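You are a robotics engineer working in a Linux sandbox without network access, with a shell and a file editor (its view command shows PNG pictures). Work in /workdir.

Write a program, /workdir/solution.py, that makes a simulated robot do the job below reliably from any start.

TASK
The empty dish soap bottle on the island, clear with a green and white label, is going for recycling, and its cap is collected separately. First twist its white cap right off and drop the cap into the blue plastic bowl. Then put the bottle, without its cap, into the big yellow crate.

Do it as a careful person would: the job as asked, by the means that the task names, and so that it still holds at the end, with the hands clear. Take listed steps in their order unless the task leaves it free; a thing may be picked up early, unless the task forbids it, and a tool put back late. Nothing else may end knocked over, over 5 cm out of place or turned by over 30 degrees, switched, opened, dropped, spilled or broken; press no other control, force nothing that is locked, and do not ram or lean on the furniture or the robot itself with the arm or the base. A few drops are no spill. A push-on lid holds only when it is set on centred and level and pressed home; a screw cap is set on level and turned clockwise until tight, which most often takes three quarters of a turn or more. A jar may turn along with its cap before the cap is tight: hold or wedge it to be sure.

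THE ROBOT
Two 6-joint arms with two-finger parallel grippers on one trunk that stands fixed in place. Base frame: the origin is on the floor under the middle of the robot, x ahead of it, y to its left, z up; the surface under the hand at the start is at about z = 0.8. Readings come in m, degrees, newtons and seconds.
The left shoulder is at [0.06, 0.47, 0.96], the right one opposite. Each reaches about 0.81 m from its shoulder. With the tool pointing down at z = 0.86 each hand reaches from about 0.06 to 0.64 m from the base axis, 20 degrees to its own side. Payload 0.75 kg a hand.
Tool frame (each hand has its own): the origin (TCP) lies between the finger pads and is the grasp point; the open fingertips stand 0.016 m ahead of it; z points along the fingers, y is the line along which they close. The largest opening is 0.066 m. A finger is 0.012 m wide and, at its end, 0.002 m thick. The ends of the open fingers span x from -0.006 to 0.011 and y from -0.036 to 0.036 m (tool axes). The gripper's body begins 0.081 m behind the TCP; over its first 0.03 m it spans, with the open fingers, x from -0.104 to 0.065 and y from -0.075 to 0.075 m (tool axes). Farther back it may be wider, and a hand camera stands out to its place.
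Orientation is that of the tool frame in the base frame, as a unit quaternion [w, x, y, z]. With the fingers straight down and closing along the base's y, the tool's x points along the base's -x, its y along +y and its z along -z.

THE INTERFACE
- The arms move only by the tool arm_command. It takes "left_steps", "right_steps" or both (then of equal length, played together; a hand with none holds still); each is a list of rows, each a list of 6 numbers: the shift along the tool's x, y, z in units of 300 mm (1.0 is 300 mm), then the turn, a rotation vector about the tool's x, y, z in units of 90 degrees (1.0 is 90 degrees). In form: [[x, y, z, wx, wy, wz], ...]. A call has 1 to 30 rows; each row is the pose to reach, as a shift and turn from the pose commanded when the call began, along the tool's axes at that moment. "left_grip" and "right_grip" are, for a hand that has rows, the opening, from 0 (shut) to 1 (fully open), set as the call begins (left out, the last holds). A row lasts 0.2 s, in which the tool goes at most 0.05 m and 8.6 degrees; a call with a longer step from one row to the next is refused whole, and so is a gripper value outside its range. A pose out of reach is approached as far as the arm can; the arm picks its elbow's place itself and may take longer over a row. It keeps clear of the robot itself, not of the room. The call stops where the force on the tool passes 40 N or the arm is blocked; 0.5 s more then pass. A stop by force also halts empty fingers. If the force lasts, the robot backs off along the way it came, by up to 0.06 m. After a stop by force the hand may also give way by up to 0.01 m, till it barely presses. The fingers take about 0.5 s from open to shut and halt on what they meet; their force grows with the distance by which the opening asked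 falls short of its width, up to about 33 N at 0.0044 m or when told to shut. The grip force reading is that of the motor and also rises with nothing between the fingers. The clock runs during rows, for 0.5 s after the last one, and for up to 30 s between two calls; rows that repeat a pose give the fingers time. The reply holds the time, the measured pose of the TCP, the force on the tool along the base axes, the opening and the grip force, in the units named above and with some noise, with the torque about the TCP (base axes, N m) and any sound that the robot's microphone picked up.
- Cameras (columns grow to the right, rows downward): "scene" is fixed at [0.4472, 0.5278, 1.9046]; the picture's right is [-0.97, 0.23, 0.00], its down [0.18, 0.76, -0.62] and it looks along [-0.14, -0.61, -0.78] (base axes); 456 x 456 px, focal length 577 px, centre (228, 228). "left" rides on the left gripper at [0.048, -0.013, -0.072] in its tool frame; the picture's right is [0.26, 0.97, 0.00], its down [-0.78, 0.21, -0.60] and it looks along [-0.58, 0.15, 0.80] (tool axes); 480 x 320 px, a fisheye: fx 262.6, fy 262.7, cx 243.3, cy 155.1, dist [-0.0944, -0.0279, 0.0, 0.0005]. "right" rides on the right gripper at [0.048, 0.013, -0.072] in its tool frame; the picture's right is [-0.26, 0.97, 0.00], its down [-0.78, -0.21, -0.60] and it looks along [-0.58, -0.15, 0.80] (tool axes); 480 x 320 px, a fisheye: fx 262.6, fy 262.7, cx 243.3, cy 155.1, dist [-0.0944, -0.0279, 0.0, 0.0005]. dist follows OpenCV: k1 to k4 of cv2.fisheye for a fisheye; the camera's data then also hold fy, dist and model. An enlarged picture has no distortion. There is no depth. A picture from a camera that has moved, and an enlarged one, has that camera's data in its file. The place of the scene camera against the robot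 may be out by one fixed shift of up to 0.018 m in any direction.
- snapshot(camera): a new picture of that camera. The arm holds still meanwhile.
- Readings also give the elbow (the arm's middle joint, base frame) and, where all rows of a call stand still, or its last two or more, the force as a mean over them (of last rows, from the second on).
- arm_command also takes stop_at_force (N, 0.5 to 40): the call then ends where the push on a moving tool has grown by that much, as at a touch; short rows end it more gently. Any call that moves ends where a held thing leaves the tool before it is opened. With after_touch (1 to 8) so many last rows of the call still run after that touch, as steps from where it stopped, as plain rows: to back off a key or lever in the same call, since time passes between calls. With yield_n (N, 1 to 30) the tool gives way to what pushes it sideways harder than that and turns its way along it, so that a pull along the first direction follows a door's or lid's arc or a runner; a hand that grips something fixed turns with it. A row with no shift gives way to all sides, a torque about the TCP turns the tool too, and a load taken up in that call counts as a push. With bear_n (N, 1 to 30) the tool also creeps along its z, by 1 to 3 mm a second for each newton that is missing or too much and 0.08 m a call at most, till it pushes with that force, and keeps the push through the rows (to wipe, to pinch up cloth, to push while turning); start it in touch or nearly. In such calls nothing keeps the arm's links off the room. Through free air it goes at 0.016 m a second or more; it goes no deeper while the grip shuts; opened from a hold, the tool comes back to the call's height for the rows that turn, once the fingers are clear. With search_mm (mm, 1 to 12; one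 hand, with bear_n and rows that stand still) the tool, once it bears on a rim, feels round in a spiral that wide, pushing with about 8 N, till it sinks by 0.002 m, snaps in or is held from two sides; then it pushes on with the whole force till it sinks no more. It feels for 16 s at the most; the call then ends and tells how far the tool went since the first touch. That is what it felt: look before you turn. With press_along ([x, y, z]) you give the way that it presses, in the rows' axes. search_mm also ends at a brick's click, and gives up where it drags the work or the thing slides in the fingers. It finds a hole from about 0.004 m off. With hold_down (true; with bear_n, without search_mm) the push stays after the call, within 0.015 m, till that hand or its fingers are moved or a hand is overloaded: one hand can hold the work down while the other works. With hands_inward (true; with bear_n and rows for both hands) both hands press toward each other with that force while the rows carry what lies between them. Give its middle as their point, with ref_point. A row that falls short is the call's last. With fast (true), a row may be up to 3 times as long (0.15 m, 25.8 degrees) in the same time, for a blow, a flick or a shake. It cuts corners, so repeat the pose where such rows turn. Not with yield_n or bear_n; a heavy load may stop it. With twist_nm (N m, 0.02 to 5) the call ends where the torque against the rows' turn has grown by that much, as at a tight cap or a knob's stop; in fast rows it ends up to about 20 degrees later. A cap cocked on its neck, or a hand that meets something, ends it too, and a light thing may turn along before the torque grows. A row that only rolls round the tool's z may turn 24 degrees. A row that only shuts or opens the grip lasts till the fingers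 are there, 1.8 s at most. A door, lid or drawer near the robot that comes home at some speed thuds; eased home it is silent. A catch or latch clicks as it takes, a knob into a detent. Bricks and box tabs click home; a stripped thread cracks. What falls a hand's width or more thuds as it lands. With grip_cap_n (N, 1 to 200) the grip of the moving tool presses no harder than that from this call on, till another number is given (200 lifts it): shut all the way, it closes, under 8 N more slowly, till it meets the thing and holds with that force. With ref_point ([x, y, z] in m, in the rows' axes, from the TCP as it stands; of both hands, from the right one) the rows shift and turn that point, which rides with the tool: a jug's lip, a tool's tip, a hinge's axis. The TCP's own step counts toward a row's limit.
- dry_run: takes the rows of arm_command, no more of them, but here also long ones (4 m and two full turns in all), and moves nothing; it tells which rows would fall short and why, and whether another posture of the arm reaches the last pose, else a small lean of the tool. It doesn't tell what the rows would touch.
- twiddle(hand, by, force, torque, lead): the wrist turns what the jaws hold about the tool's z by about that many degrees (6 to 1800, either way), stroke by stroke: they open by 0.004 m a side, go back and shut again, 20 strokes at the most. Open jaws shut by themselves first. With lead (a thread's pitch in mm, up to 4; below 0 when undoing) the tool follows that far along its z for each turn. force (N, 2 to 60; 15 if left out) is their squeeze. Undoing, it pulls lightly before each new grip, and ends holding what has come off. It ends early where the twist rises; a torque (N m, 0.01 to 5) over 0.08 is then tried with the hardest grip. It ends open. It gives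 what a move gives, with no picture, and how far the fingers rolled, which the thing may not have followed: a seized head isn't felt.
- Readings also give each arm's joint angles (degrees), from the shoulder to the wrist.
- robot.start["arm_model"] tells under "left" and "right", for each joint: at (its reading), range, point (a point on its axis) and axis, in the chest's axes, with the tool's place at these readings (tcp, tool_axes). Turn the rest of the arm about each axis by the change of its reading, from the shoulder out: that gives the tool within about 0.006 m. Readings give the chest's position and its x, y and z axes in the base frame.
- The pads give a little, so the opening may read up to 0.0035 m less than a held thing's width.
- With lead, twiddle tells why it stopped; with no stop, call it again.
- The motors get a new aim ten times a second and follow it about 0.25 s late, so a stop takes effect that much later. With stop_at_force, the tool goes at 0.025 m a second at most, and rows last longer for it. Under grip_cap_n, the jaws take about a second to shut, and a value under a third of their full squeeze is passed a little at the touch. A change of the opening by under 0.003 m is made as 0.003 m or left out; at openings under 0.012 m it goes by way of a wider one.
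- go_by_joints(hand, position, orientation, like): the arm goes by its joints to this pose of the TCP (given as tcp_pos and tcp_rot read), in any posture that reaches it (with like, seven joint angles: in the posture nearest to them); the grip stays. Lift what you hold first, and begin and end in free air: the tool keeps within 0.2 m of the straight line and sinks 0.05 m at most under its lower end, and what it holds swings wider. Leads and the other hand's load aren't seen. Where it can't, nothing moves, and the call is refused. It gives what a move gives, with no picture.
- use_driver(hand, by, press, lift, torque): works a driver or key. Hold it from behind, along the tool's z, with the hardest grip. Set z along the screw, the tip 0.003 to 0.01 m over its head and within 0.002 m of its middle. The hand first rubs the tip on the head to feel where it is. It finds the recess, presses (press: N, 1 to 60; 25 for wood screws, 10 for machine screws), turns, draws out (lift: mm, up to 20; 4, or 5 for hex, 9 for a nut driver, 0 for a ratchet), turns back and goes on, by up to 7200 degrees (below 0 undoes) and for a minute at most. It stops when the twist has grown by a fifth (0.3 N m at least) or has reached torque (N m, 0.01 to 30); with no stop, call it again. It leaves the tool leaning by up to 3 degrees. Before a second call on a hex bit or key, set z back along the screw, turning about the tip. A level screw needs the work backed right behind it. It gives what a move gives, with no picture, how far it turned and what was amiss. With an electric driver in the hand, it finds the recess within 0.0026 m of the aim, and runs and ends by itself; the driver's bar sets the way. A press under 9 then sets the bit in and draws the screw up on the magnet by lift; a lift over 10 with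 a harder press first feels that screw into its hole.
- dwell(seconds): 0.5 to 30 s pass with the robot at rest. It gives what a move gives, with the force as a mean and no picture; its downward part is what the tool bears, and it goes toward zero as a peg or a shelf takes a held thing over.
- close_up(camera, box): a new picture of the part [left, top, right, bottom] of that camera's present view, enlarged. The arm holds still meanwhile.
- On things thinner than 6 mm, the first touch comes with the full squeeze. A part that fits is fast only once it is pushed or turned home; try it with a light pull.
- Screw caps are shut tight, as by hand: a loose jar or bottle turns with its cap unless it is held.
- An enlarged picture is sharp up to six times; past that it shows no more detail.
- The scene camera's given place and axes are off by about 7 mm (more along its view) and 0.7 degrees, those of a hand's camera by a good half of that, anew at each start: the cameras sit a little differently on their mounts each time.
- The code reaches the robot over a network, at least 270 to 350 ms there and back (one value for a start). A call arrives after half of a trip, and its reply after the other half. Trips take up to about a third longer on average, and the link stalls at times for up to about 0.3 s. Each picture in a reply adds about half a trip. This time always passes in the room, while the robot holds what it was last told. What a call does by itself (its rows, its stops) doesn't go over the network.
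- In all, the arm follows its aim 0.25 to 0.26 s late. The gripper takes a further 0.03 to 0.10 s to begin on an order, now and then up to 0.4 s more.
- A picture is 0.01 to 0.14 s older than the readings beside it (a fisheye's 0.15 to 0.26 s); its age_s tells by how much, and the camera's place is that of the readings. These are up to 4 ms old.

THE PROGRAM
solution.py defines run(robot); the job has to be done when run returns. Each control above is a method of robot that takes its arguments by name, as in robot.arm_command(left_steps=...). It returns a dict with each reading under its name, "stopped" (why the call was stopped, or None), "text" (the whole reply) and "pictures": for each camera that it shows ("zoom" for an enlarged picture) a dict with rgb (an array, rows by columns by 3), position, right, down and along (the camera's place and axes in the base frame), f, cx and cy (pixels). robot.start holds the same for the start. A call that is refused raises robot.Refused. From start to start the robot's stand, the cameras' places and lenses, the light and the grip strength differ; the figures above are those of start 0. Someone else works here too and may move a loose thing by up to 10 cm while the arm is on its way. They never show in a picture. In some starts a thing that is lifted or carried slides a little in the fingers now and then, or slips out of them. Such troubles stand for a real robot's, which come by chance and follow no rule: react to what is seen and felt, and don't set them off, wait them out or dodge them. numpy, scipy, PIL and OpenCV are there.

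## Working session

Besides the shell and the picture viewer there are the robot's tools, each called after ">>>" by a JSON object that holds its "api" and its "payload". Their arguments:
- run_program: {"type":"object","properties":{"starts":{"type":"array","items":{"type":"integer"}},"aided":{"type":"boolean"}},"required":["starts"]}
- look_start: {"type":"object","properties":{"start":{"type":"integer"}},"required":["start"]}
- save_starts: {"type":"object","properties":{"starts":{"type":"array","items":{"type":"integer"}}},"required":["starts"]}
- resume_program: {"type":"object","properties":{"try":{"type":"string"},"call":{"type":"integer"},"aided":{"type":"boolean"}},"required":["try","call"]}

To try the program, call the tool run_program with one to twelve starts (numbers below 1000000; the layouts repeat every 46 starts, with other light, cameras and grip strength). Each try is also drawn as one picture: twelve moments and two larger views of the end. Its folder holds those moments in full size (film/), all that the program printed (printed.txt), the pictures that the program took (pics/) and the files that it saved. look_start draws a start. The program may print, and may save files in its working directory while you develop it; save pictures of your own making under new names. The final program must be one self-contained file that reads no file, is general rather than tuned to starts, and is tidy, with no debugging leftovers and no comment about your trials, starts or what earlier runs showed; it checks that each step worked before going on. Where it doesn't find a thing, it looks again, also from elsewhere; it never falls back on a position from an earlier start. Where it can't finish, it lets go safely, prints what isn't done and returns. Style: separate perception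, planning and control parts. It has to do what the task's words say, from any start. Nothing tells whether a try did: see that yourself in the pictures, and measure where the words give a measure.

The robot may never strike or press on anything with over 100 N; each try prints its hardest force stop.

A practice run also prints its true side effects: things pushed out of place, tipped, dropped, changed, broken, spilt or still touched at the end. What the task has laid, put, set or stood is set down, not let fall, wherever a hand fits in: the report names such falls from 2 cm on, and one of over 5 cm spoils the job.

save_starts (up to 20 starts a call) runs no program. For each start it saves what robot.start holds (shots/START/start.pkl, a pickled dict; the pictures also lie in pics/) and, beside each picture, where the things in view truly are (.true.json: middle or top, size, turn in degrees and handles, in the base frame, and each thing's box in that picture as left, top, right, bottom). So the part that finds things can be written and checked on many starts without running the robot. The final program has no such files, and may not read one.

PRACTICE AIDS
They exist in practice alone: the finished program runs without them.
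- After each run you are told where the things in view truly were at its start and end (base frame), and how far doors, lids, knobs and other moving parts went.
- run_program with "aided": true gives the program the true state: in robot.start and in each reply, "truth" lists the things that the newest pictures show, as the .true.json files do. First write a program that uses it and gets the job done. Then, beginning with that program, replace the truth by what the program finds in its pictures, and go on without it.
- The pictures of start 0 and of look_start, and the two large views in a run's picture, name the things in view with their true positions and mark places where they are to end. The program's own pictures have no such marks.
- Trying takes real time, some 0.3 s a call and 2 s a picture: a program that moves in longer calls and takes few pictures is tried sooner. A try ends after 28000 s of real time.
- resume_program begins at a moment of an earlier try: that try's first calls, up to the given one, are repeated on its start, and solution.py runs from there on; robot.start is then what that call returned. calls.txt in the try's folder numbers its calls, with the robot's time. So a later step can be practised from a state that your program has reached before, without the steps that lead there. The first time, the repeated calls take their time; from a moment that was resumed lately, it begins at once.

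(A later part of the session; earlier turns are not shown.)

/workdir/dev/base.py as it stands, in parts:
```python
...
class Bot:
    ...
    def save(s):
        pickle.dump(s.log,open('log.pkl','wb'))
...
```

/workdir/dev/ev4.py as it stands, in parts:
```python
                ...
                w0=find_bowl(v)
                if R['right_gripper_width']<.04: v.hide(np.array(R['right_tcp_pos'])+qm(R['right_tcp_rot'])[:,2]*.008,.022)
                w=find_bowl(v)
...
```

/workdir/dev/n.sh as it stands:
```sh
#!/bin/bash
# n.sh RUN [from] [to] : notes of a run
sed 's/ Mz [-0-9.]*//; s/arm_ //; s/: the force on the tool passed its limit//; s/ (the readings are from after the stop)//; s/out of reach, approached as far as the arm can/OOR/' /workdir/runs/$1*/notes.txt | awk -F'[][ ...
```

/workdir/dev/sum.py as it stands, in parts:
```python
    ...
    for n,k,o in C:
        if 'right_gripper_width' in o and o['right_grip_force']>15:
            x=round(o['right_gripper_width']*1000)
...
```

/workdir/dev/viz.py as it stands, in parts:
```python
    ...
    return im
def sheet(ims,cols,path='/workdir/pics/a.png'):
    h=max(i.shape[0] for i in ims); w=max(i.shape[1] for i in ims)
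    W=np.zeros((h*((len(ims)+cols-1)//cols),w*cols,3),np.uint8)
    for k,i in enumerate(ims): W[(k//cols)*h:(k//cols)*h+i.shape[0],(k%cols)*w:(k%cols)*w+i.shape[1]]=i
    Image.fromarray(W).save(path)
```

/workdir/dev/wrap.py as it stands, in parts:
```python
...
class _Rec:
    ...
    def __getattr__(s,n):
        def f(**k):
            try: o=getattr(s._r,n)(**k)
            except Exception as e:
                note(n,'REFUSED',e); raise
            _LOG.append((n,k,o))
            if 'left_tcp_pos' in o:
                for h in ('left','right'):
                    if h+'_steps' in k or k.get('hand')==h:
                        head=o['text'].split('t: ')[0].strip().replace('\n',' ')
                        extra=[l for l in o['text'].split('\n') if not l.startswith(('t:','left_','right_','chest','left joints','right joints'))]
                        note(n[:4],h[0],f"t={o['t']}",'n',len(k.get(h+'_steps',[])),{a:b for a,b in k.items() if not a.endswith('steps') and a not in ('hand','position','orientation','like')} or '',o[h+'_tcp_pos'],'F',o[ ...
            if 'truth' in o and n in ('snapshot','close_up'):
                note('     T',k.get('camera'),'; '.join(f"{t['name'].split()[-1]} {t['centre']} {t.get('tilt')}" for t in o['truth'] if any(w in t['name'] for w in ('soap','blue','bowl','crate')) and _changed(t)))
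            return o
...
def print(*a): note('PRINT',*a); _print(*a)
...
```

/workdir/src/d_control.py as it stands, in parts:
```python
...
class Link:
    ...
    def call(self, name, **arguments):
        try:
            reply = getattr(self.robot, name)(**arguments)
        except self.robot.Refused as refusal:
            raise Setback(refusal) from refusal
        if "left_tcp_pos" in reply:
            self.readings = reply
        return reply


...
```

>>> {"api": "run_program", "payload": {"starts": [100,101,102,103,104,105]}}

```text
start 100: the program ran to its end; ended at 135 s after 87 calls; force stops 0; side effects: none; picture: runs/022_start100/film.png
truly, at the start (base frame, m): dish soap bottle middle [0.37, -0.1, 0.906], turned -90.0 degrees; recycling crate middle [0.4, -0.45, 0.885], turned -90.0 degrees; dish soap bottle cap middle [0.37, -0.1, 1.008], turned -90.0 degrees; coffee mill crank middle [0.642, 0.328, 0.95], turned to 0.0 degrees (shut 0.0, open 360.0); squeezed orange peel middle [0.585, -0.365, 0.816], turned -90.0 degrees
truly, at the end (base frame, m): dish soap bottle middle [0.387, -0.467, 0.919], turned -140.0 degrees; recycling crate middle [0.4, -0.45, 0.885], turned -90.0 degrees; coffee mill crank middle [0.642, 0.328, 0.95], turned to 0.0 degrees (shut 0.0, open 360.0); orange half middle [0.605, -0.505, 0.824], turned -90.0 degrees; squeezed orange peel middle [0.585, -0.365, 0.816], turned -90.0 degrees
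truly, parts that move: coffee mill crank turns from 0 (shut) to 360 (open) degrees: 0 at the start, 0 to 0 on the way, 0 at the end; juicer reamer turns from 0 (shut) to 360 (open) degrees: -0 at the start, -0 to -0 on the way, -0 at the end
The cap is in the bowl and the bottle is in the crate.

start 101: the program ran to its end; ended at 143 s after 95 calls; force stops 0; side effects: none; picture: runs/022_start101/film.png
truly, at the start (base frame, m): dish soap bottle middle [0.37, -0.05, 0.906], turned -90.0 degrees; recycling crate middle [0.4, -0.4, 0.885], turned -90.0 degrees; dish soap bottle cap middle [0.37, -0.05, 1.008], turned -90.0 degrees; coffee mill crank middle [0.642, 0.377, 0.95], turned to 0.0 degrees (shut 0.0, open 360.0)
truly, at the end (base frame, m): dish soap bottle middle [0.402, -0.4, 0.919], turned -133.0 degrees; recycling crate middle [0.4, -0.4, 0.885], turned -90.0 degrees; coffee mill crank middle [0.642, 0.377, 0.95], turned to 0.0 degrees (shut 0.0, open 360.0); orange half middle [0.605, -0.455, 0.824], turned -90.0 degrees; orange half middle [0.605, -0.54, 0.824], turned -90.0 degrees
truly, parts that move: coffee mill crank turns from 0 (shut) to 360 (open) degrees: 0 at the start, 0 to 0 on the way, 0 at the end; juicer arm turns from -70 (shut) to 0 (open) degrees: -70 at the start, -70 to -70 on the way, -70 at the end; juicer reamer turns from 0 (shut) to 360 (open) degrees: -0 at the start, -0 to -0 on the way, -0 at the end; blender speed dial turns from 0 (shut) to 100 (open) degrees: 0 at the start, 0 to 0 on the way, 0 at the end
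The cap is in the bowl and the bottle is in the crate.

start 102: the program ran to its end; ended at 141 s after 90 calls; force stops 0; side effects: none; picture: runs/022_start102/film.png
truly, at the start (base frame, m): dish soap bottle middle [0.37, -0.15, 0.906], turned -90.0 degrees; recycling crate middle [0.4, -0.5, 0.885], turned -90.0 degrees; dish soap bottle cap middle [0.37, -0.15, 1.008], turned -90.0 degrees
truly, at the end (base frame, m): dish soap bottle middle [0.403, -0.506, 0.919], turned -143.0 degrees; recycling crate middle [0.4, -0.5, 0.885], turned -90.0 degrees; coffee mill crank middle [0.642, 0.278, 0.95], turned to 0.0 degrees (shut 0.0, open 360.0); squeezed orange peel middle [0.585, -0.415, 0.816], turned -90.0 degrees; orange half middle [0.605, -0.555, 0.824], turned -90.0 degrees
truly, parts that move: coffee mill crank turns from 0 (shut) to 360 (open) degrees: 0 at the start, 0 to 0 on the way, 0 at the end; juicer arm turns from -70 (shut) to 0 (open) degrees: -70 at the start, -70 to -70 on the way, -70 at the end
The cap is in the bowl and the bottle is in the crate.

start 103: the program ran to its end; ended at 139 s after 94 calls; force stops 0; side effects: none; picture: runs/022_start103/film.png
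truly, at the start (base frame, m): dish soap bottle middle [0.37, -0.1, 0.906], turned -90.0 degrees; recycling crate middle [0.4, -0.45, 0.885], turned -90.0 degrees; dish soap bottle cap middle [0.37, -0.1, 1.008], turned -90.0 degrees; coffee mill crank middle [0.642, 0.327, 0.95], turned to 0.0 degrees (shut 0.0, open 360.0); squeezed orange peel middle [0.585, -0.365, 0.816], turned -90.0 degrees
truly, at the end (base frame, m): dish soap bottle middle [0.407, -0.443, 0.919], turned -132.0 degrees; recycling crate middle [0.4, -0.45, 0.885], turned -90.0 degrees; orange half middle [0.605, -0.505, 0.824], turned -90.0 degrees; squeezed orange peel middle [0.585, -0.365, 0.816], turned -90.0 degrees
truly, parts that move: coffee mill crank turns from 0 (shut) to 360 (open) degrees: 0 at the start, 0 to 0 on the way, 0 at the end; juicer arm turns from -70 (shut) to 0 (open) degrees: -70 at the start, -70 to -70 on the way, -70 at the end; juicer reamer turns from 0 (shut) to 360 (open) degrees: -0 at the start, -0 to -0 on the way, -0 at the end
The cap is in the bowl and the bottle is in the crate.

start 104: the program ran to its end; ended at 133 s after 89 calls; force stops 0; side effects: none; picture: runs/022_start104/film.png
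truly, at the start (base frame, m): dish soap bottle middle [0.37, -0.05, 0.906], turned -90.0 degrees; recycling crate middle [0.4, -0.4, 0.885], turned -90.0 degrees; dish soap bottle cap middle [0.37, -0.05, 1.008], turned -90.0 degrees; coffee mill crank middle [0.642, 0.378, 0.95], turned to 0.0 degrees (shut 0.0, open 360.0)
truly, at the end (base frame, m): dish soap bottle middle [0.378, -0.389, 0.919], turned -130.0 degrees; recycling crate middle [0.4, -0.4, 0.885], turned -90.0 degrees; orange half middle [0.605, -0.455, 0.824], turned -90.0 degrees; orange half middle [0.605, -0.54, 0.824], turned -90.0 degrees
truly, parts that move: coffee mill crank turns from 0 (shut) to 360 (open) degrees: 0 at the start, 0 to 0 on the way, 0 at the end; juicer reamer turns from 0 (shut) to 360 (open) degrees: -0 at the start, -0 to -0 on the way, -0 at the end; blender speed dial turns from 0 (shut) to 100 (open) degrees: 0 at the start, 0 to 0 on the way, 0 at the end
The cap is in the bowl and the bottle is in the crate.

start 105: the program ran to its end; ended at 139 s after 87 calls; force stops 0; side effects: none; picture: runs/022_start105/film.png
truly, at the start (base frame, m): dish soap bottle middle [0.37, -0.15, 0.906], turned -90.0 degrees; recycling crate middle [0.4, -0.5, 0.885], turned -90.0 degrees; dish soap bottle cap middle [0.37, -0.15, 1.008], turned -90.0 degrees; coffee mill crank middle [0.642, 0.277, 0.95], turned to 0.0 degrees (shut 0.0, open 360.0)
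truly, at the end (base frame, m): dish soap bottle middle [0.4, -0.512, 0.919], turned -143.0 degrees; recycling crate middle [0.4, -0.5, 0.885], turned -90.0 degrees; coffee mill crank middle [0.642, 0.277, 0.95], turned to 0.0 degrees (shut 0.0, open 360.0); squeezed orange peel middle [0.585, -0.415, 0.816], turned -90.0 degrees
truly, parts that move: coffee mill crank turns from 0 (shut) to 360 (open) degrees: 0 at the start, 0 to 0 on the way, 0 at the end; juicer reamer turns from 0 (shut) to 360 (open) degrees: -0 at the start, -0 to -0 on the way, -0 at the end; blender speed dial turns from 0 (shut) to 100 (open) degrees: 0 at the start, 0 to 0 on the way, 0 at the end
The cap is in the bowl and the bottle is in the crate.
```

View /workdir/runs/022_start100/film.png

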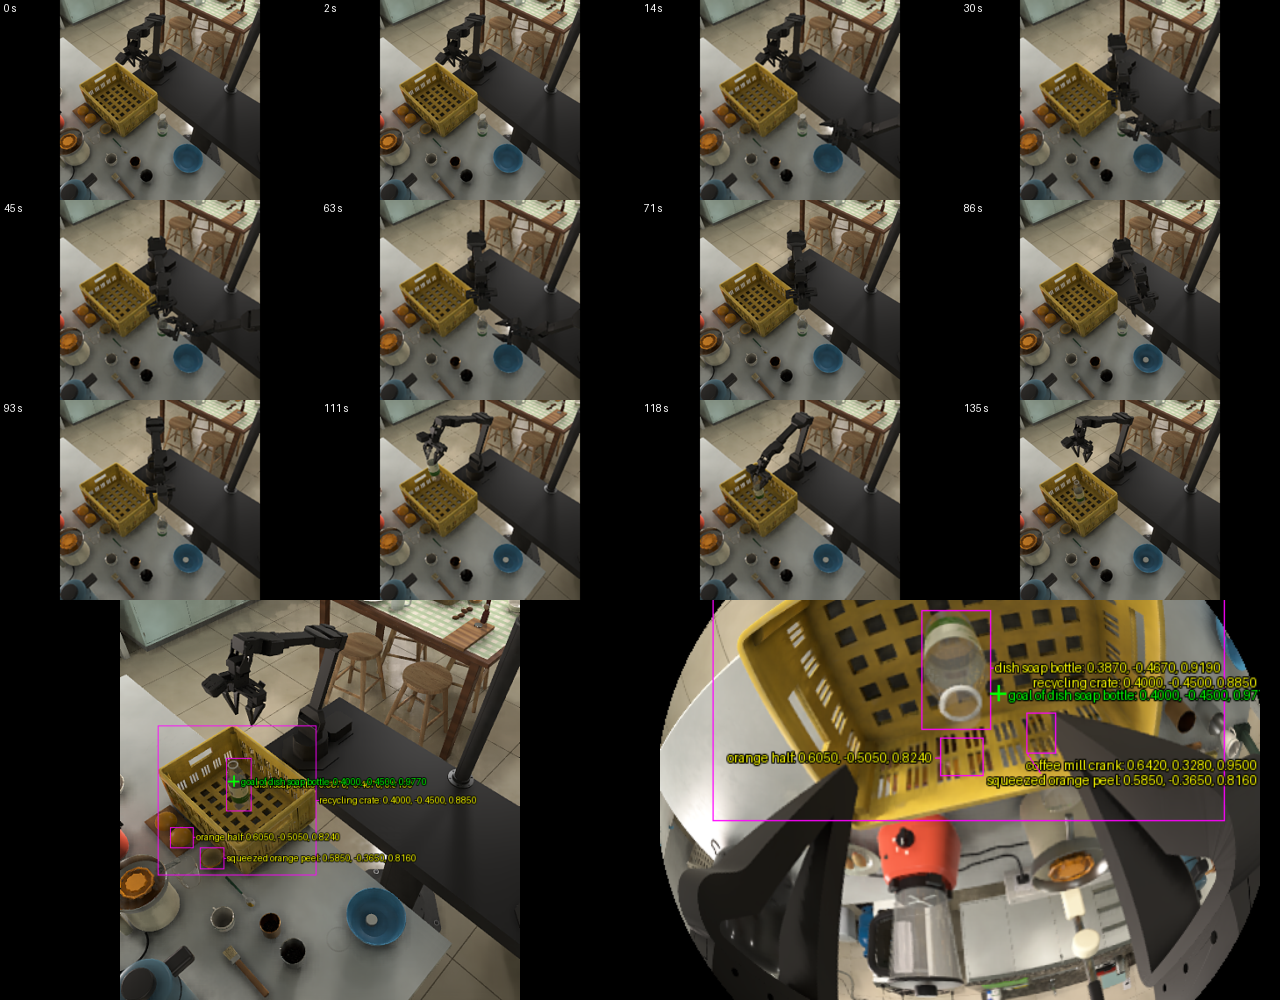

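```bash
cd /workdir && ls runs/022_start100 runs/022_start100/film runs/022_start100/pics; cat dev/sups.py; python3 dev/sups.py '022*' | tail -20
```

```text
runs/022_start100:
calls.txt
film
film.png
log.pkl
notes.txt
pics
printed.txt
solution.py

runs/022_start100/film:
00_0s.png
01_2s.png
02_14s.png
03_30s.png
04_45s.png
05_63s.png
06_71s.png
07_86s.png
08_93s.png
09_111s.png
10_118s.png
11_135s.png

runs/022_start100/pics:
000_left.json
000_left.png
000_right.json
000_right.png
000_scene.json
000_scene.png
001_scene.json
001_scene.png
002_scene.json
002_scene.png
003_scene.json
003_scene.png
004_zoom.json
004_zoom.png
007_left.json
007_left.png
009_left.json
009_left.png
013_left.json
013_left.png
016_left.json
016_left.png
020_left.json
020_left.png
024_right.json
024_right.png
028_right.json
028_right.png
031_right.json
031_right.png
041_left.json
041_left.png
043_left.json
043_left.png
054_scene.json
054_scene.png
056_right.json
056_right.png
061_right.json
061_right.png
065_right.json
065_right.png
067_scene.json
067_scene.png
068_zoom.json
068_zoom.png
069_scene.json
069_scene.png
071_right.json
071_right.png
075_right.json
075_right.png
078_right.json
078_right.png
082_right.json
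082_right.png
089_scene.json
089_scene.png
106_right.json
106_right.png
# sups.py GLOB : supports of the fits by kind
import sys,glob,pickle,numpy as np,collections
D=collections.defaultdict(list)
for d in sorted(glob.glob(f'/workdir/runs/{sys.argv[1]}*')):
    try: s,L=pickle.load(open(d+'/log.pkl','rb'))
    except Exception: continue
    best={}
    for n,k,o in L:
        if n=='fit' and k['call']:
            key=(k['call'][0],); c=L[k['call'][0]][1].get('camera')
            if key not in best or o['support']>best[key][0]: best[key]=(o['support'],(c,k['shape'],round(k['pivot'],3),k['spread']),d.split('/')[-1])
    for v,k,d in best.values(): D[k].append((round(v,2),d))
for k,v in sorted(D.items()): v.sort(); print(k,len(v),'median',v[len(v)//2][0],v[:3])
('left', 'capped_bottle', 0.125, 0.005) 18 median 0.84 [(0.58, '022_start104'), (0.59, '022_start104'), (0.62, '022_start104')]
('left', 'capped_bottle', 0.125, 0.008) 6 median 0.85 [(0.61, '022_start104'), (0.81, '022_start105'), (0.82, '022_start103')]
('left', 'capped_bottle', 0.125, 0.02) 6 median 0.87 [(0.82, '022_start102'), (0.86, '022_start101'), (0.86, '022_start104')]
('left', 'label_outline', 0.12, 0.005) 12 median 0.91 [(0.83, '022_start100'), (0.83, '022_start101'), (0.87, '022_start100')]
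('right', 'capped_bottle', 0.216, 0.005) 20 median 0.68 [(0.58, '022_start105'), (0.61, '022_start102'), (0.62, '022_start102')]
('right', 'capped_bottle', 0.216, 0.02) 6 median 0.76 [(0.69, '022_start103'), (0.71, '022_start102'), (0.73, '022_start105')]
('right', 'open_bottle', 0.11, 0.02) 6 median 0.82 [(0.76, '022_start102'), (0.77, '022_start103'), (0.8, '022_start105')]
('right', 'open_bottle', 0.12, 0.02) 6 median 0.83 [(0.75, '022_start102'), (0.78, '022_start104'), (0.81, '022_start101')]
('right', 'upper_bottle', 0.12, 0.005) 18 median 0.81 [(0.75, '022_start101'), (0.75, '022_start102'), (0.76, '022_start104')]
('scene', 'capped_bottle', 0.11, 0.014) 7 median 0.89 [(0.3, '022_start101'), (0.78, '022_start101'), (0.87, '022_start102')]
('scene', 'open_bottle', 0.11, 0.014) 6 median 0.9 [(0.81, '022_start101'), (0.86, '022_start102'), (0.87, '022_start103')]
```

```bash
cd /workdir && cat > dev/ends.py <<'EOF'
# ends.py PREFIX : last film frames side by side, and a line of each run's logs
import sys,glob,pickle,numpy as np,os
from PIL import Image,ImageDraw
ds=sorted(glob.glob(f'/workdir/runs/{sys.argv[1]}*'),key=lambda d:(d.split('/')[-1][:3],int(d.split('start')[-1])))
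ims=[]
for d in ds:
    im=Image.open(sorted(glob.glob(d+'/film/*'))[-1]).convert('RGB').resize((340,340),Image.LANCZOS)
    ImageDraw.Draw(im).text((4,4),d.split('_')[-1],fill=(255,0,255)); ims.append(im)
    if os.path.exists(d+'/log.pkl'):
        s,L=pickle.load(open(d+'/log.pkl','rb')); C=[e for e in L if e[0]!='fit']
        R=[o for n,k,o in C if 'left_tcp_pos' in o]
        fm=[max(np.linalg.norm(o[h+'_wrist_force']) for o in R) for h in ('left','right')]
        w=[o['right_gripper_width'] for o in R if o['right_grip_force']>10]
        seq=[]
        for x in w:
            if not seq or abs(x-seq[-1])>.0012: seq.append(x)
        print(d.split('/')[-1],'calls',len(C),'Fmax %.0f %.0f'%tuple(fm),'held',[round(x*1000) for x in seq],open(d+'/printed.txt').read().replace('The cap is in the bowl and the bottle is in the crate.','ok').replace('\n',' ')[:300])
n=min(4,len(ims)); W=Image.new('RGB',(340*n,340*((len(ims)+n-1)//n)))
for i,im in enumerate(ims): W.paste(im,(340*(i%n),340*(i//n)))
W.save('/workdir/pics/a.png')
EOF
python3 dev/ends.py 022
```

```text
022_start100 calls 87 Fmax 17 31 held [30, 54] ok 
022_start101 calls 95 Fmax 16 33 held [30, 55] ok 
022_start102 calls 90 Fmax 19 34 held [30, 54] ok 
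022_start103 calls 94 Fmax 17 27 held [30, 53] ok 
022_start104 calls 89 Fmax 17 34 held [30, 54] ok 
022_start105 calls 87 Fmax 18 24 held [30, 53] ok 
```

View /workdir/pics/a.png

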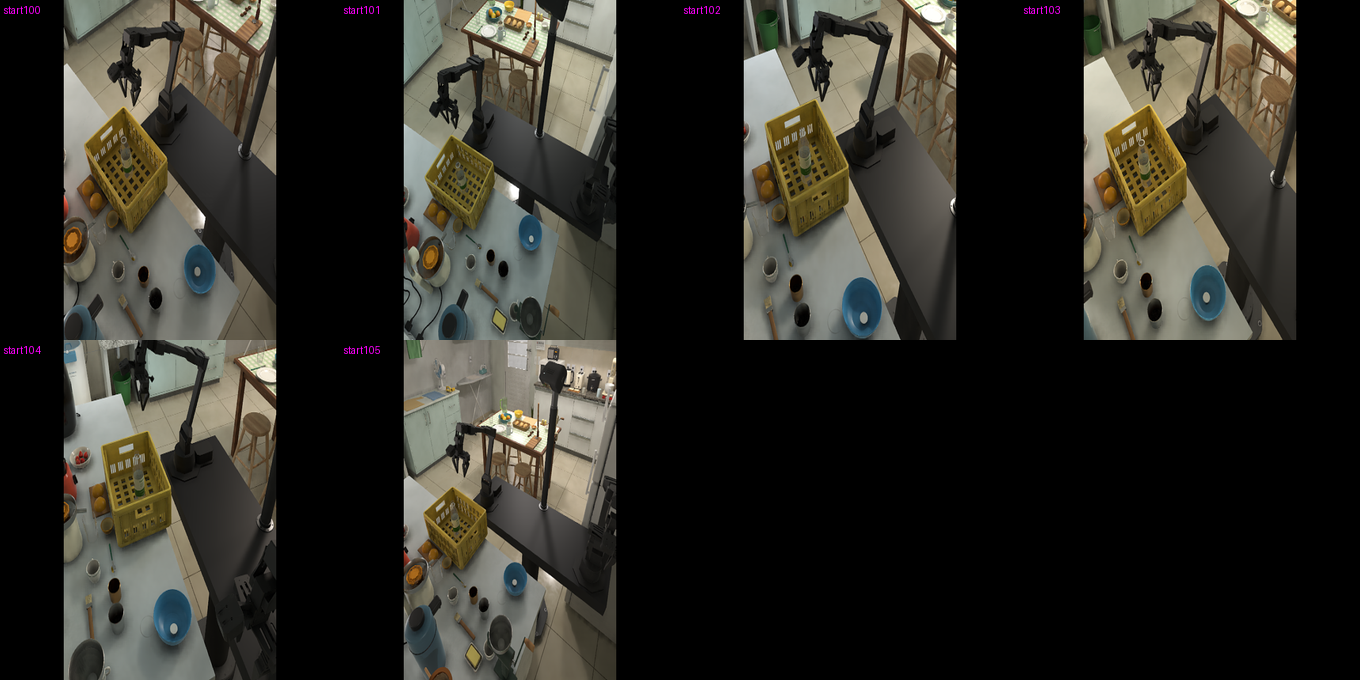

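```bash
cd /workdir && sed -i "s/convert('RGB').resize((340,340),Image.LANCZOS)/convert('RGB'); w,h=im.size; im=im.crop(((w-h)\/\/2,0,(w+h)\/\/2,h)).resize((340,340),Image.LANCZOS)/" dev/ends.py && python3 - <<'EOF'
import glob,pickle,numpy as np
for d in sorted(glob.glob('/workdir/runs/022*')):
    s,L=pickle.load(open(d+'/log.pkl','rb')); C=[e for e in L if e[0]!='fit']
    print(d[-3:],[(i+1,np.round(o['right_wrist_force']).astype(int).tolist(),round(o['right_gripper_width']*1000),round(o['right_tcp_pos'][2],3)) for i,(n,k,o) in enumerate(C) if 'right_steps' in k and np.linalg.norm(o['right_wrist_force'])>21])
EOF
W=170 dev/n.sh 022_start104 20 50
```

```text
100 [(19, [-13, -16, -13], 66, 1.096), (21, [-12, -18, -10], 66, 1.076), (22, [-14, -18, -10], 66, 1.059), (34, [-15, -16, -10], 30, 1.031), (36, [-16, -18, -12], 30, 1.052), (37, [14, 19, 10], 30, 1.065), (38, [14, 18, 10], 30, 1.067), (46, [-16, -26, -7], 30, 0.97), (51, [12, 21, 4], 66, 1.011), (53, [-13, -22, -13], 66, 1.091), (70, [-11, -13, -16], 54, 1.203)]
101 [(20, [-13, -19, -13], 66, 1.1), (23, [-12, -18, -9], 66, 1.059), (25, [18, 27, 8], 66, 1.015), (26, [16, 26, 8], 66, 1.017), (28, [16, 25, 9], 66, 1.017), (53, [-13, -28, -3], 30, 0.958), (58, [10, 19, 1], 66, 1.003), (78, [-12, -15, -15], 55, 1.211)]
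102 [(19, [-14, -14, -12], 66, 1.1), (21, [-13, -15, -9], 66, 1.074), (51, [-19, -28, -8], 30, 0.962), (56, [12, 20, 4], 66, 1.013), (75, [-10, -11, -15], 54, 1.202)]
103 [(22, [-14, -15, -8], 66, 1.06), (43, [13, 17, 6], 30, 1.072), (53, [-14, -23, -5], 30, 0.977), (58, [12, 20, 3], 66, 1.013), (60, [-12, -20, -12], 66, 1.093)]
104 [(19, [-17, -23, -16], 66, 1.101), (22, [-16, -22, -10], 66, 1.058), (24, [20, 26, 8], 66, 1.014), (25, [17, 24, 8], 66, 1.021), (30, [13, 19, 8], 44, 1.026), (31, [12, 19, 6], 30, 1.026), (36, [-11, -14, -12], 30, 1.068), (46, [-16, -29, -4], 30, 0.955), (51, [11, 23, 2], 66, 1.003), (72, [-11, -16, -17], 54, 1.209), (73, [-13, -18, -17], 54, 1.19)]
105 [(47, [-12, -20, -4], 30, 0.957)]
[20]    fit capped_bottle at [ 0.3631 -0.0473  1.0206] moved [-28.6  -7.4   4.6] axis [-0.5 -3.5] sup 0.77 tool [-36.9  20.8  80.9]
[21] r t=28.7 n 2  [0.3606, -0.0664, 1.0832] F [2.6, 1.3, 8.2] w 0.066 0.0 q [53, 33, 37, 1, 108, 0]  
[22] r t=29.9 n 2  [0.362, -0.0501, 1.0578] F [-15.5, -21.9, -10.0] w 0.066 0.1 q [54, 36, 37, 2, 105, 0]  
[23]    fit capped_bottle at [ 0.3643 -0.0496  1.0176] moved [ 1.2 -2.3 -3. ] axis [-2.4 -4.9] sup 0.75 tool [-1.1 -2.2 40.3]
[24] r t=32.0 n 2  [0.3653, -0.0437, 1.0145] F [19.6, 26.1, 7.6] w 0.066 0.0 q [54, 34, 48, 2, 95, 0]  
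[25] r t=33.0 n 1  [0.3642, -0.0488, 1.0207] F [16.6, 24.2, 7.7] w 0.066 0.0 q [54, 30, 54, 1, 90, 0]  
[26]    fit capped_bottle at [ 0.3655 -0.0508  1.0161] moved [ 1.2 -1.3 -1.5] axis [-2.2 -4.5] sup 0.72 tool [-0.1 -1.5  4.1]
[27] r t=35.6 n 1 {'right_grip': 0.0} [0.3642, -0.0506, 1.0204] F [2.2, 1.6, -1.1] w 0.0304 32.6 q [54, 30, 55, 1, 90, 0]  
[28] r t=38.6 n 11  [0.3614, -0.0504, 1.0225] F [-6.5, -6.8, -13.7] w 0.0307 33.5 q [54, 29, 55, 1, 90, -160]  
[29] r t=39.6 n 1 {'right_grip': 0.66} [0.3616, -0.0509, 1.024] F [-4.0, -5.7, -9.0] w 0.0436 0.0 q [54, 29, 55, 1, 90, -160]  
[30] r t=43.2 n 14  [0.3632, -0.0506, 1.0264] F [13.1, 18.6, 7.6] w 0.0436 0.1 q [54, 29, 55, 1, 90, 158]  
[31] r t=44.4 n 1 {'right_grip': 0.0} [0.3634, -0.0506, 1.0264] F [12.3, 19.1, 6.0] w 0.0304 33.0 q [54, 29, 55, 1, 90, 159]  
[32] r t=49.6 n 22  [0.3625, -0.0519, 1.0314] F [5.6, 6.7, 1.4] w 0.0304 32.9 q [54, 29, 54, 1, 91, -160]  
[33]    fit label_outline at [ 0.3907 -0.0408  0.9266] moved [-1.6 -1.6 -0.4] axis [2.8 4.1] sup 0.89 tool [6.6 0.4 3.2]
[34] r t=51.9 n 4  [0.3612, -0.0535, 1.0422] F [-6.5, -8.7, -9.5] w 0.0304 32.9 q [54, 29, 52, 1, 93, -160]  
[35]    fit label_outline at [ 0.3908 -0.0407  0.9265] moved [-1.4 -1.5 -0.5] axis [2.8 4. ] sup 0.89 tool [6.6 0.5 3.2]
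[36] r t=54.0 n 3  [0.3594, -0.0564, 1.0677] F [-11.1, -14.5, -11.7] w 0.0304 32.7 q [54, 29, 48, 1, 97, -160]  
[37] r t=55.6 n 3  [0.3387, -0.0862, 1.0834] F [5.1, 6.1, -2.8] w 0.0304 32.5 q [54, 27, 48, 0, 106, -160]  
[38] r t=58.0 n 8  [0.3377, -0.0872, 1.0868] F [5.7, 6.7, 1.5] w 0.0304 32.8 q [54, 27, 47, 0, 107, -1]  
[39] l t=59.2 n 1 {'left_grip': 1.0} [0.3898, -0.0382, 0.9327] F [0.7, -1.0, 3.2] w 0.066 0.1 q [57, 33, 107, 1, -44, 8]  
[40] l t=61.2 n 6  [0.3478, 0.0275, 0.9275] F [6.8, -12.2, -9.9] w 0.066 0.0 q [57, 24, 125, 0, -52, 8]  
[41] go_b l t=64.0 n 0  [0.2926, 0.1116, 1.0174] F [0.6, -2.5, -9.4] w 0.066 0.1 q [57, -6, 111, 0, 42, 0]  
[42] l t=68.0 n 16  [0.3199, 0.4728, 1.1586] F [1.7, -0.1, -7.9] w 0.066 0.0 q [-3, -22, 94, 3, 99, -2]  
[43]    find_bowl (array([0.3742, 0.165 ]), -2, '', '')
[44] r t=71.0 n 8  [0.3203, 0.0552, 1.0491] F [2.0, 4.7, 7.2] w 0.0304 33.2 q [64, 35, 43, 0, 81, 0]  
[45]    find_bowl (array([0.3815, 0.1702]), -4, '', '')
[46] r t=73.1 n 4  [0.3686, 0.1523, 0.9552] F [-15.6, -28.8, -3.8] w 0.0304 33.1 q [64, 51, 38, 0, 53, 0]  
[47] r t=74.5 n 3  [0.3761, 0.16, 0.9214] F [2.9, 5.1, 6.7] w 0.0304 33.3 q [63, 53, 41, 0, 45, 0]  
[48] r t=75.7 n 2  [0.3754, 0.1566, 0.885] F [3.1, 5.0, 5.9] w 0.0304 32.9 q [63, 54, 46, 0, 40, 0]  
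[49]    find_bowl (array([0.3874, 0.1603]), 9, '', '')
[50] r t=77.6 n 1 {'right_grip': 1.0} [0.3756, 0.1556, 0.8822] F [-2.9, -6.2, 2.8] w 0.066 0.0 q [63, 54, 47, 0, 39, 0]  
```

```bash
cd /workdir && python3 - <<'EOF'
import glob,pickle,numpy as np
rows=[];stops=[]
for d in sorted(glob.glob('/workdir/runs/0[12]*')):
    try: s,L=pickle.load(open(d+'/log.pkl','rb'))
    except Exception: continue
    C=[e for e in L if e[0]!='fit']; best=None
    for i,(n,k,o) in enumerate(C):
        if o.get('stopped'): stops.append((d[-11:],i+1,o['stopped'][:70],[h for h in ('left','right') if h+'_steps' in k],o['right_tcp_pos']))
        if 'right_steps' in k:
            f=np.linalg.norm(o['right_wrist_force']); q=o['right_joint angles']
            rows.append((f,q[3],d[-11:],i+1,o['right_tcp_pos']))
R=np.array([(r[0],r[1]) for r in rows])
for lo,hi in ((0,30),(30,35),(35,40),(40,45),(45,50),(50,60),(60,80),(80,150)):
    m=(R[:,1]>=lo)&(R[:,1]<hi)
    if m.any(): print(lo,hi,m.sum(),np.round(np.percentile(R[m,0],[50,90,99,100])))
for r in sorted(rows,key=lambda r:-r[0])[:14]: print(round(r[0],1),round(r[1]),r[2:])
print(*stops,sep='\n')
EOF
```

```text
0 30 10 [ 7. 20. 30. 31.]
30 35 11 [29. 34. 35. 35.]
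35 40 74 [28. 33. 35. 35.]
40 45 112 [13. 31. 35. 36.]
45 50 121 [14. 29. 34. 35.]
50 60 234 [18. 27. 31. 32.]
60 80 695 [11. 21. 25. 26.]
80 150 1254 [10. 16. 20. 39.]
38.9 84 ('020_start28', 31, [0.366, -0.1539, 1.0248])
36.4 43 ('014_start12', 24, [0.368, -0.0467, 1.0384])
35.2 31 ('014_start12', 22, [0.3703, -0.0468, 1.0743])
34.9 36 ('/015_start9', 51, [0.3871, 0.1729, 0.9418])
34.7 38 ('014_start12', 47, [0.386, 0.1643, 0.8847])
34.7 44 ('014_start12', 50, [0.3741, 0.1435, 0.9439])
34.5 46 ('014_start12', 25, [0.3669, -0.0473, 1.0203])
34.3 39 ('22_start102', 51, [0.3915, 0.0576, 0.9618])
34.2 35 ('/013_start6', 42, [0.3702, -0.0529, 1.0563])
34.2 40 ('014_start12', 37, [0.3453, -0.0794, 1.0852])
34.1 35 ('/013_start3', 43, [0.3895, 0.1245, 0.974])
34.1 40 ('014_start15', 46, [0.3622, 0.111, 0.9846])
34.0 44 ('/019_start9', 24, [0.3703, -0.0342, 1.0154])
33.9 36 ('014_start12', 36, [0.3636, -0.0531, 1.0755])
('/010_start1', 103, 'stopped in row 4 (right hand): the force on the tool passed its limit ', ['right'], [0.3767, -0.0069, 1.0746])
('/013_start1', 82, 'stopped in row 8 (right hand): the force on the tool changed by as muc', ['right'], [0.4483, -0.5182, 1.0323])
('/013_start4', 92, 'stopped in row 9 (right hand): the force on the tool changed by as muc', ['right'], [0.3929, -0.5113, 1.0259])
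('/013_start5', 38, 'stopped in row 17 (right hand): the held thing left the tool; the comm', ['right'], [0.3766, -0.1127, 1.0202])
('/013_start6', 84, 'stopped in row 7 (right hand): the force on the tool changed by as muc', ['right'], [0.3966, -0.4193, 1.0291])
('/013_start7', 46, 'stopped in row 10 (right hand): the held thing left the tool; the comm', ['right'], [0.3692, -0.1539, 1.0281])
```

```bash
cd /workdir && python3 - <<'EOF'
import glob,pickle,numpy as np,collections
M=collections.defaultdict(float)
for d in sorted(glob.glob('/workdir/runs/0[12]*')):
    try: s,L=pickle.load(open(d+'/log.pkl','rb'))
    except Exception: continue
    for n,k,o in L:
        if 'right_steps' in k and o['right_joint angles'][3]<60: 
            st=int(d.split('start')[-1]); M[st]=max(M[st],np.linalg.norm(o['right_wrist_force']))
print(len(M),sorted(round(v) for v in M.values()))
EOF
W=150 dev/n.sh 010_start1 99 104; grep -h -i "passed its limit" runs/010_start1/notes.txt | cut -c1-400
```

```text
37 [17, 20, 21, 21, 24, 24, 24, 25, 25, 26, 26, 27, 27, 27, 27, 27, 28, 28, 28, 29, 30, 30, 30, 30, 31, 32, 32, 32, 33, 33, 34, 34, 34, 34, 34, 35, 36]
[99] l t=126.9 n 5  [0.3579, -0.0849, 0.9334] F [8.8, -16.1, -7.1] w 0.0658 0.0 q [61, 32, 99, -6, -26, 11]  
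[100] l t=128.8 n 24  [0.34, -0.0455, 0.9943] F [6.3, -12.2, -5.7] w 0.0658 0.1 q [61, 17, 102, -36, -2, 39]  left hand OOR: row 3 (row 3: the arm can
[101]      T scene bottle [0.373, -0.155, 0.907] 0; cap [0.341, -0.181, 1.073] 3
[102] r t=132.5 n 10  [0.3563, -0.022, 1.084] F [-10.3, -20.6, -9.6] w 0.0299 33.3 q [57, 22, 57, 0, 79, 0]  
[103] r t=134.3 n 4  [0.3767, -0.0069, 1.0746] F [-0.1, 0.1, -1.0] w 0.0299 33.6 q [56, 24, 58, 0, 71, -1] stopped in row 4 (right hand) at 40 N (hand
[104]      T scene cap [0.383, -0.007, 1.065] 26
[103] arm_ r t=134.3 n 4  [0.3767, -0.0069, 1.0746] F [-0.1, 0.1, -1.0] Mz 0.06 w 0.0299 33.6 q [56, 24, 58, 0, 71, -1] stopped in row 4 (right hand): the force on the tool passed its limit at 40 N (the readings are from after the stop) (hand on the other arm); the comm right hand out of reach, approached as far as the arm can: row 3 (row 3: the arm would meet the other arm; short by 0.015 m and 0
```

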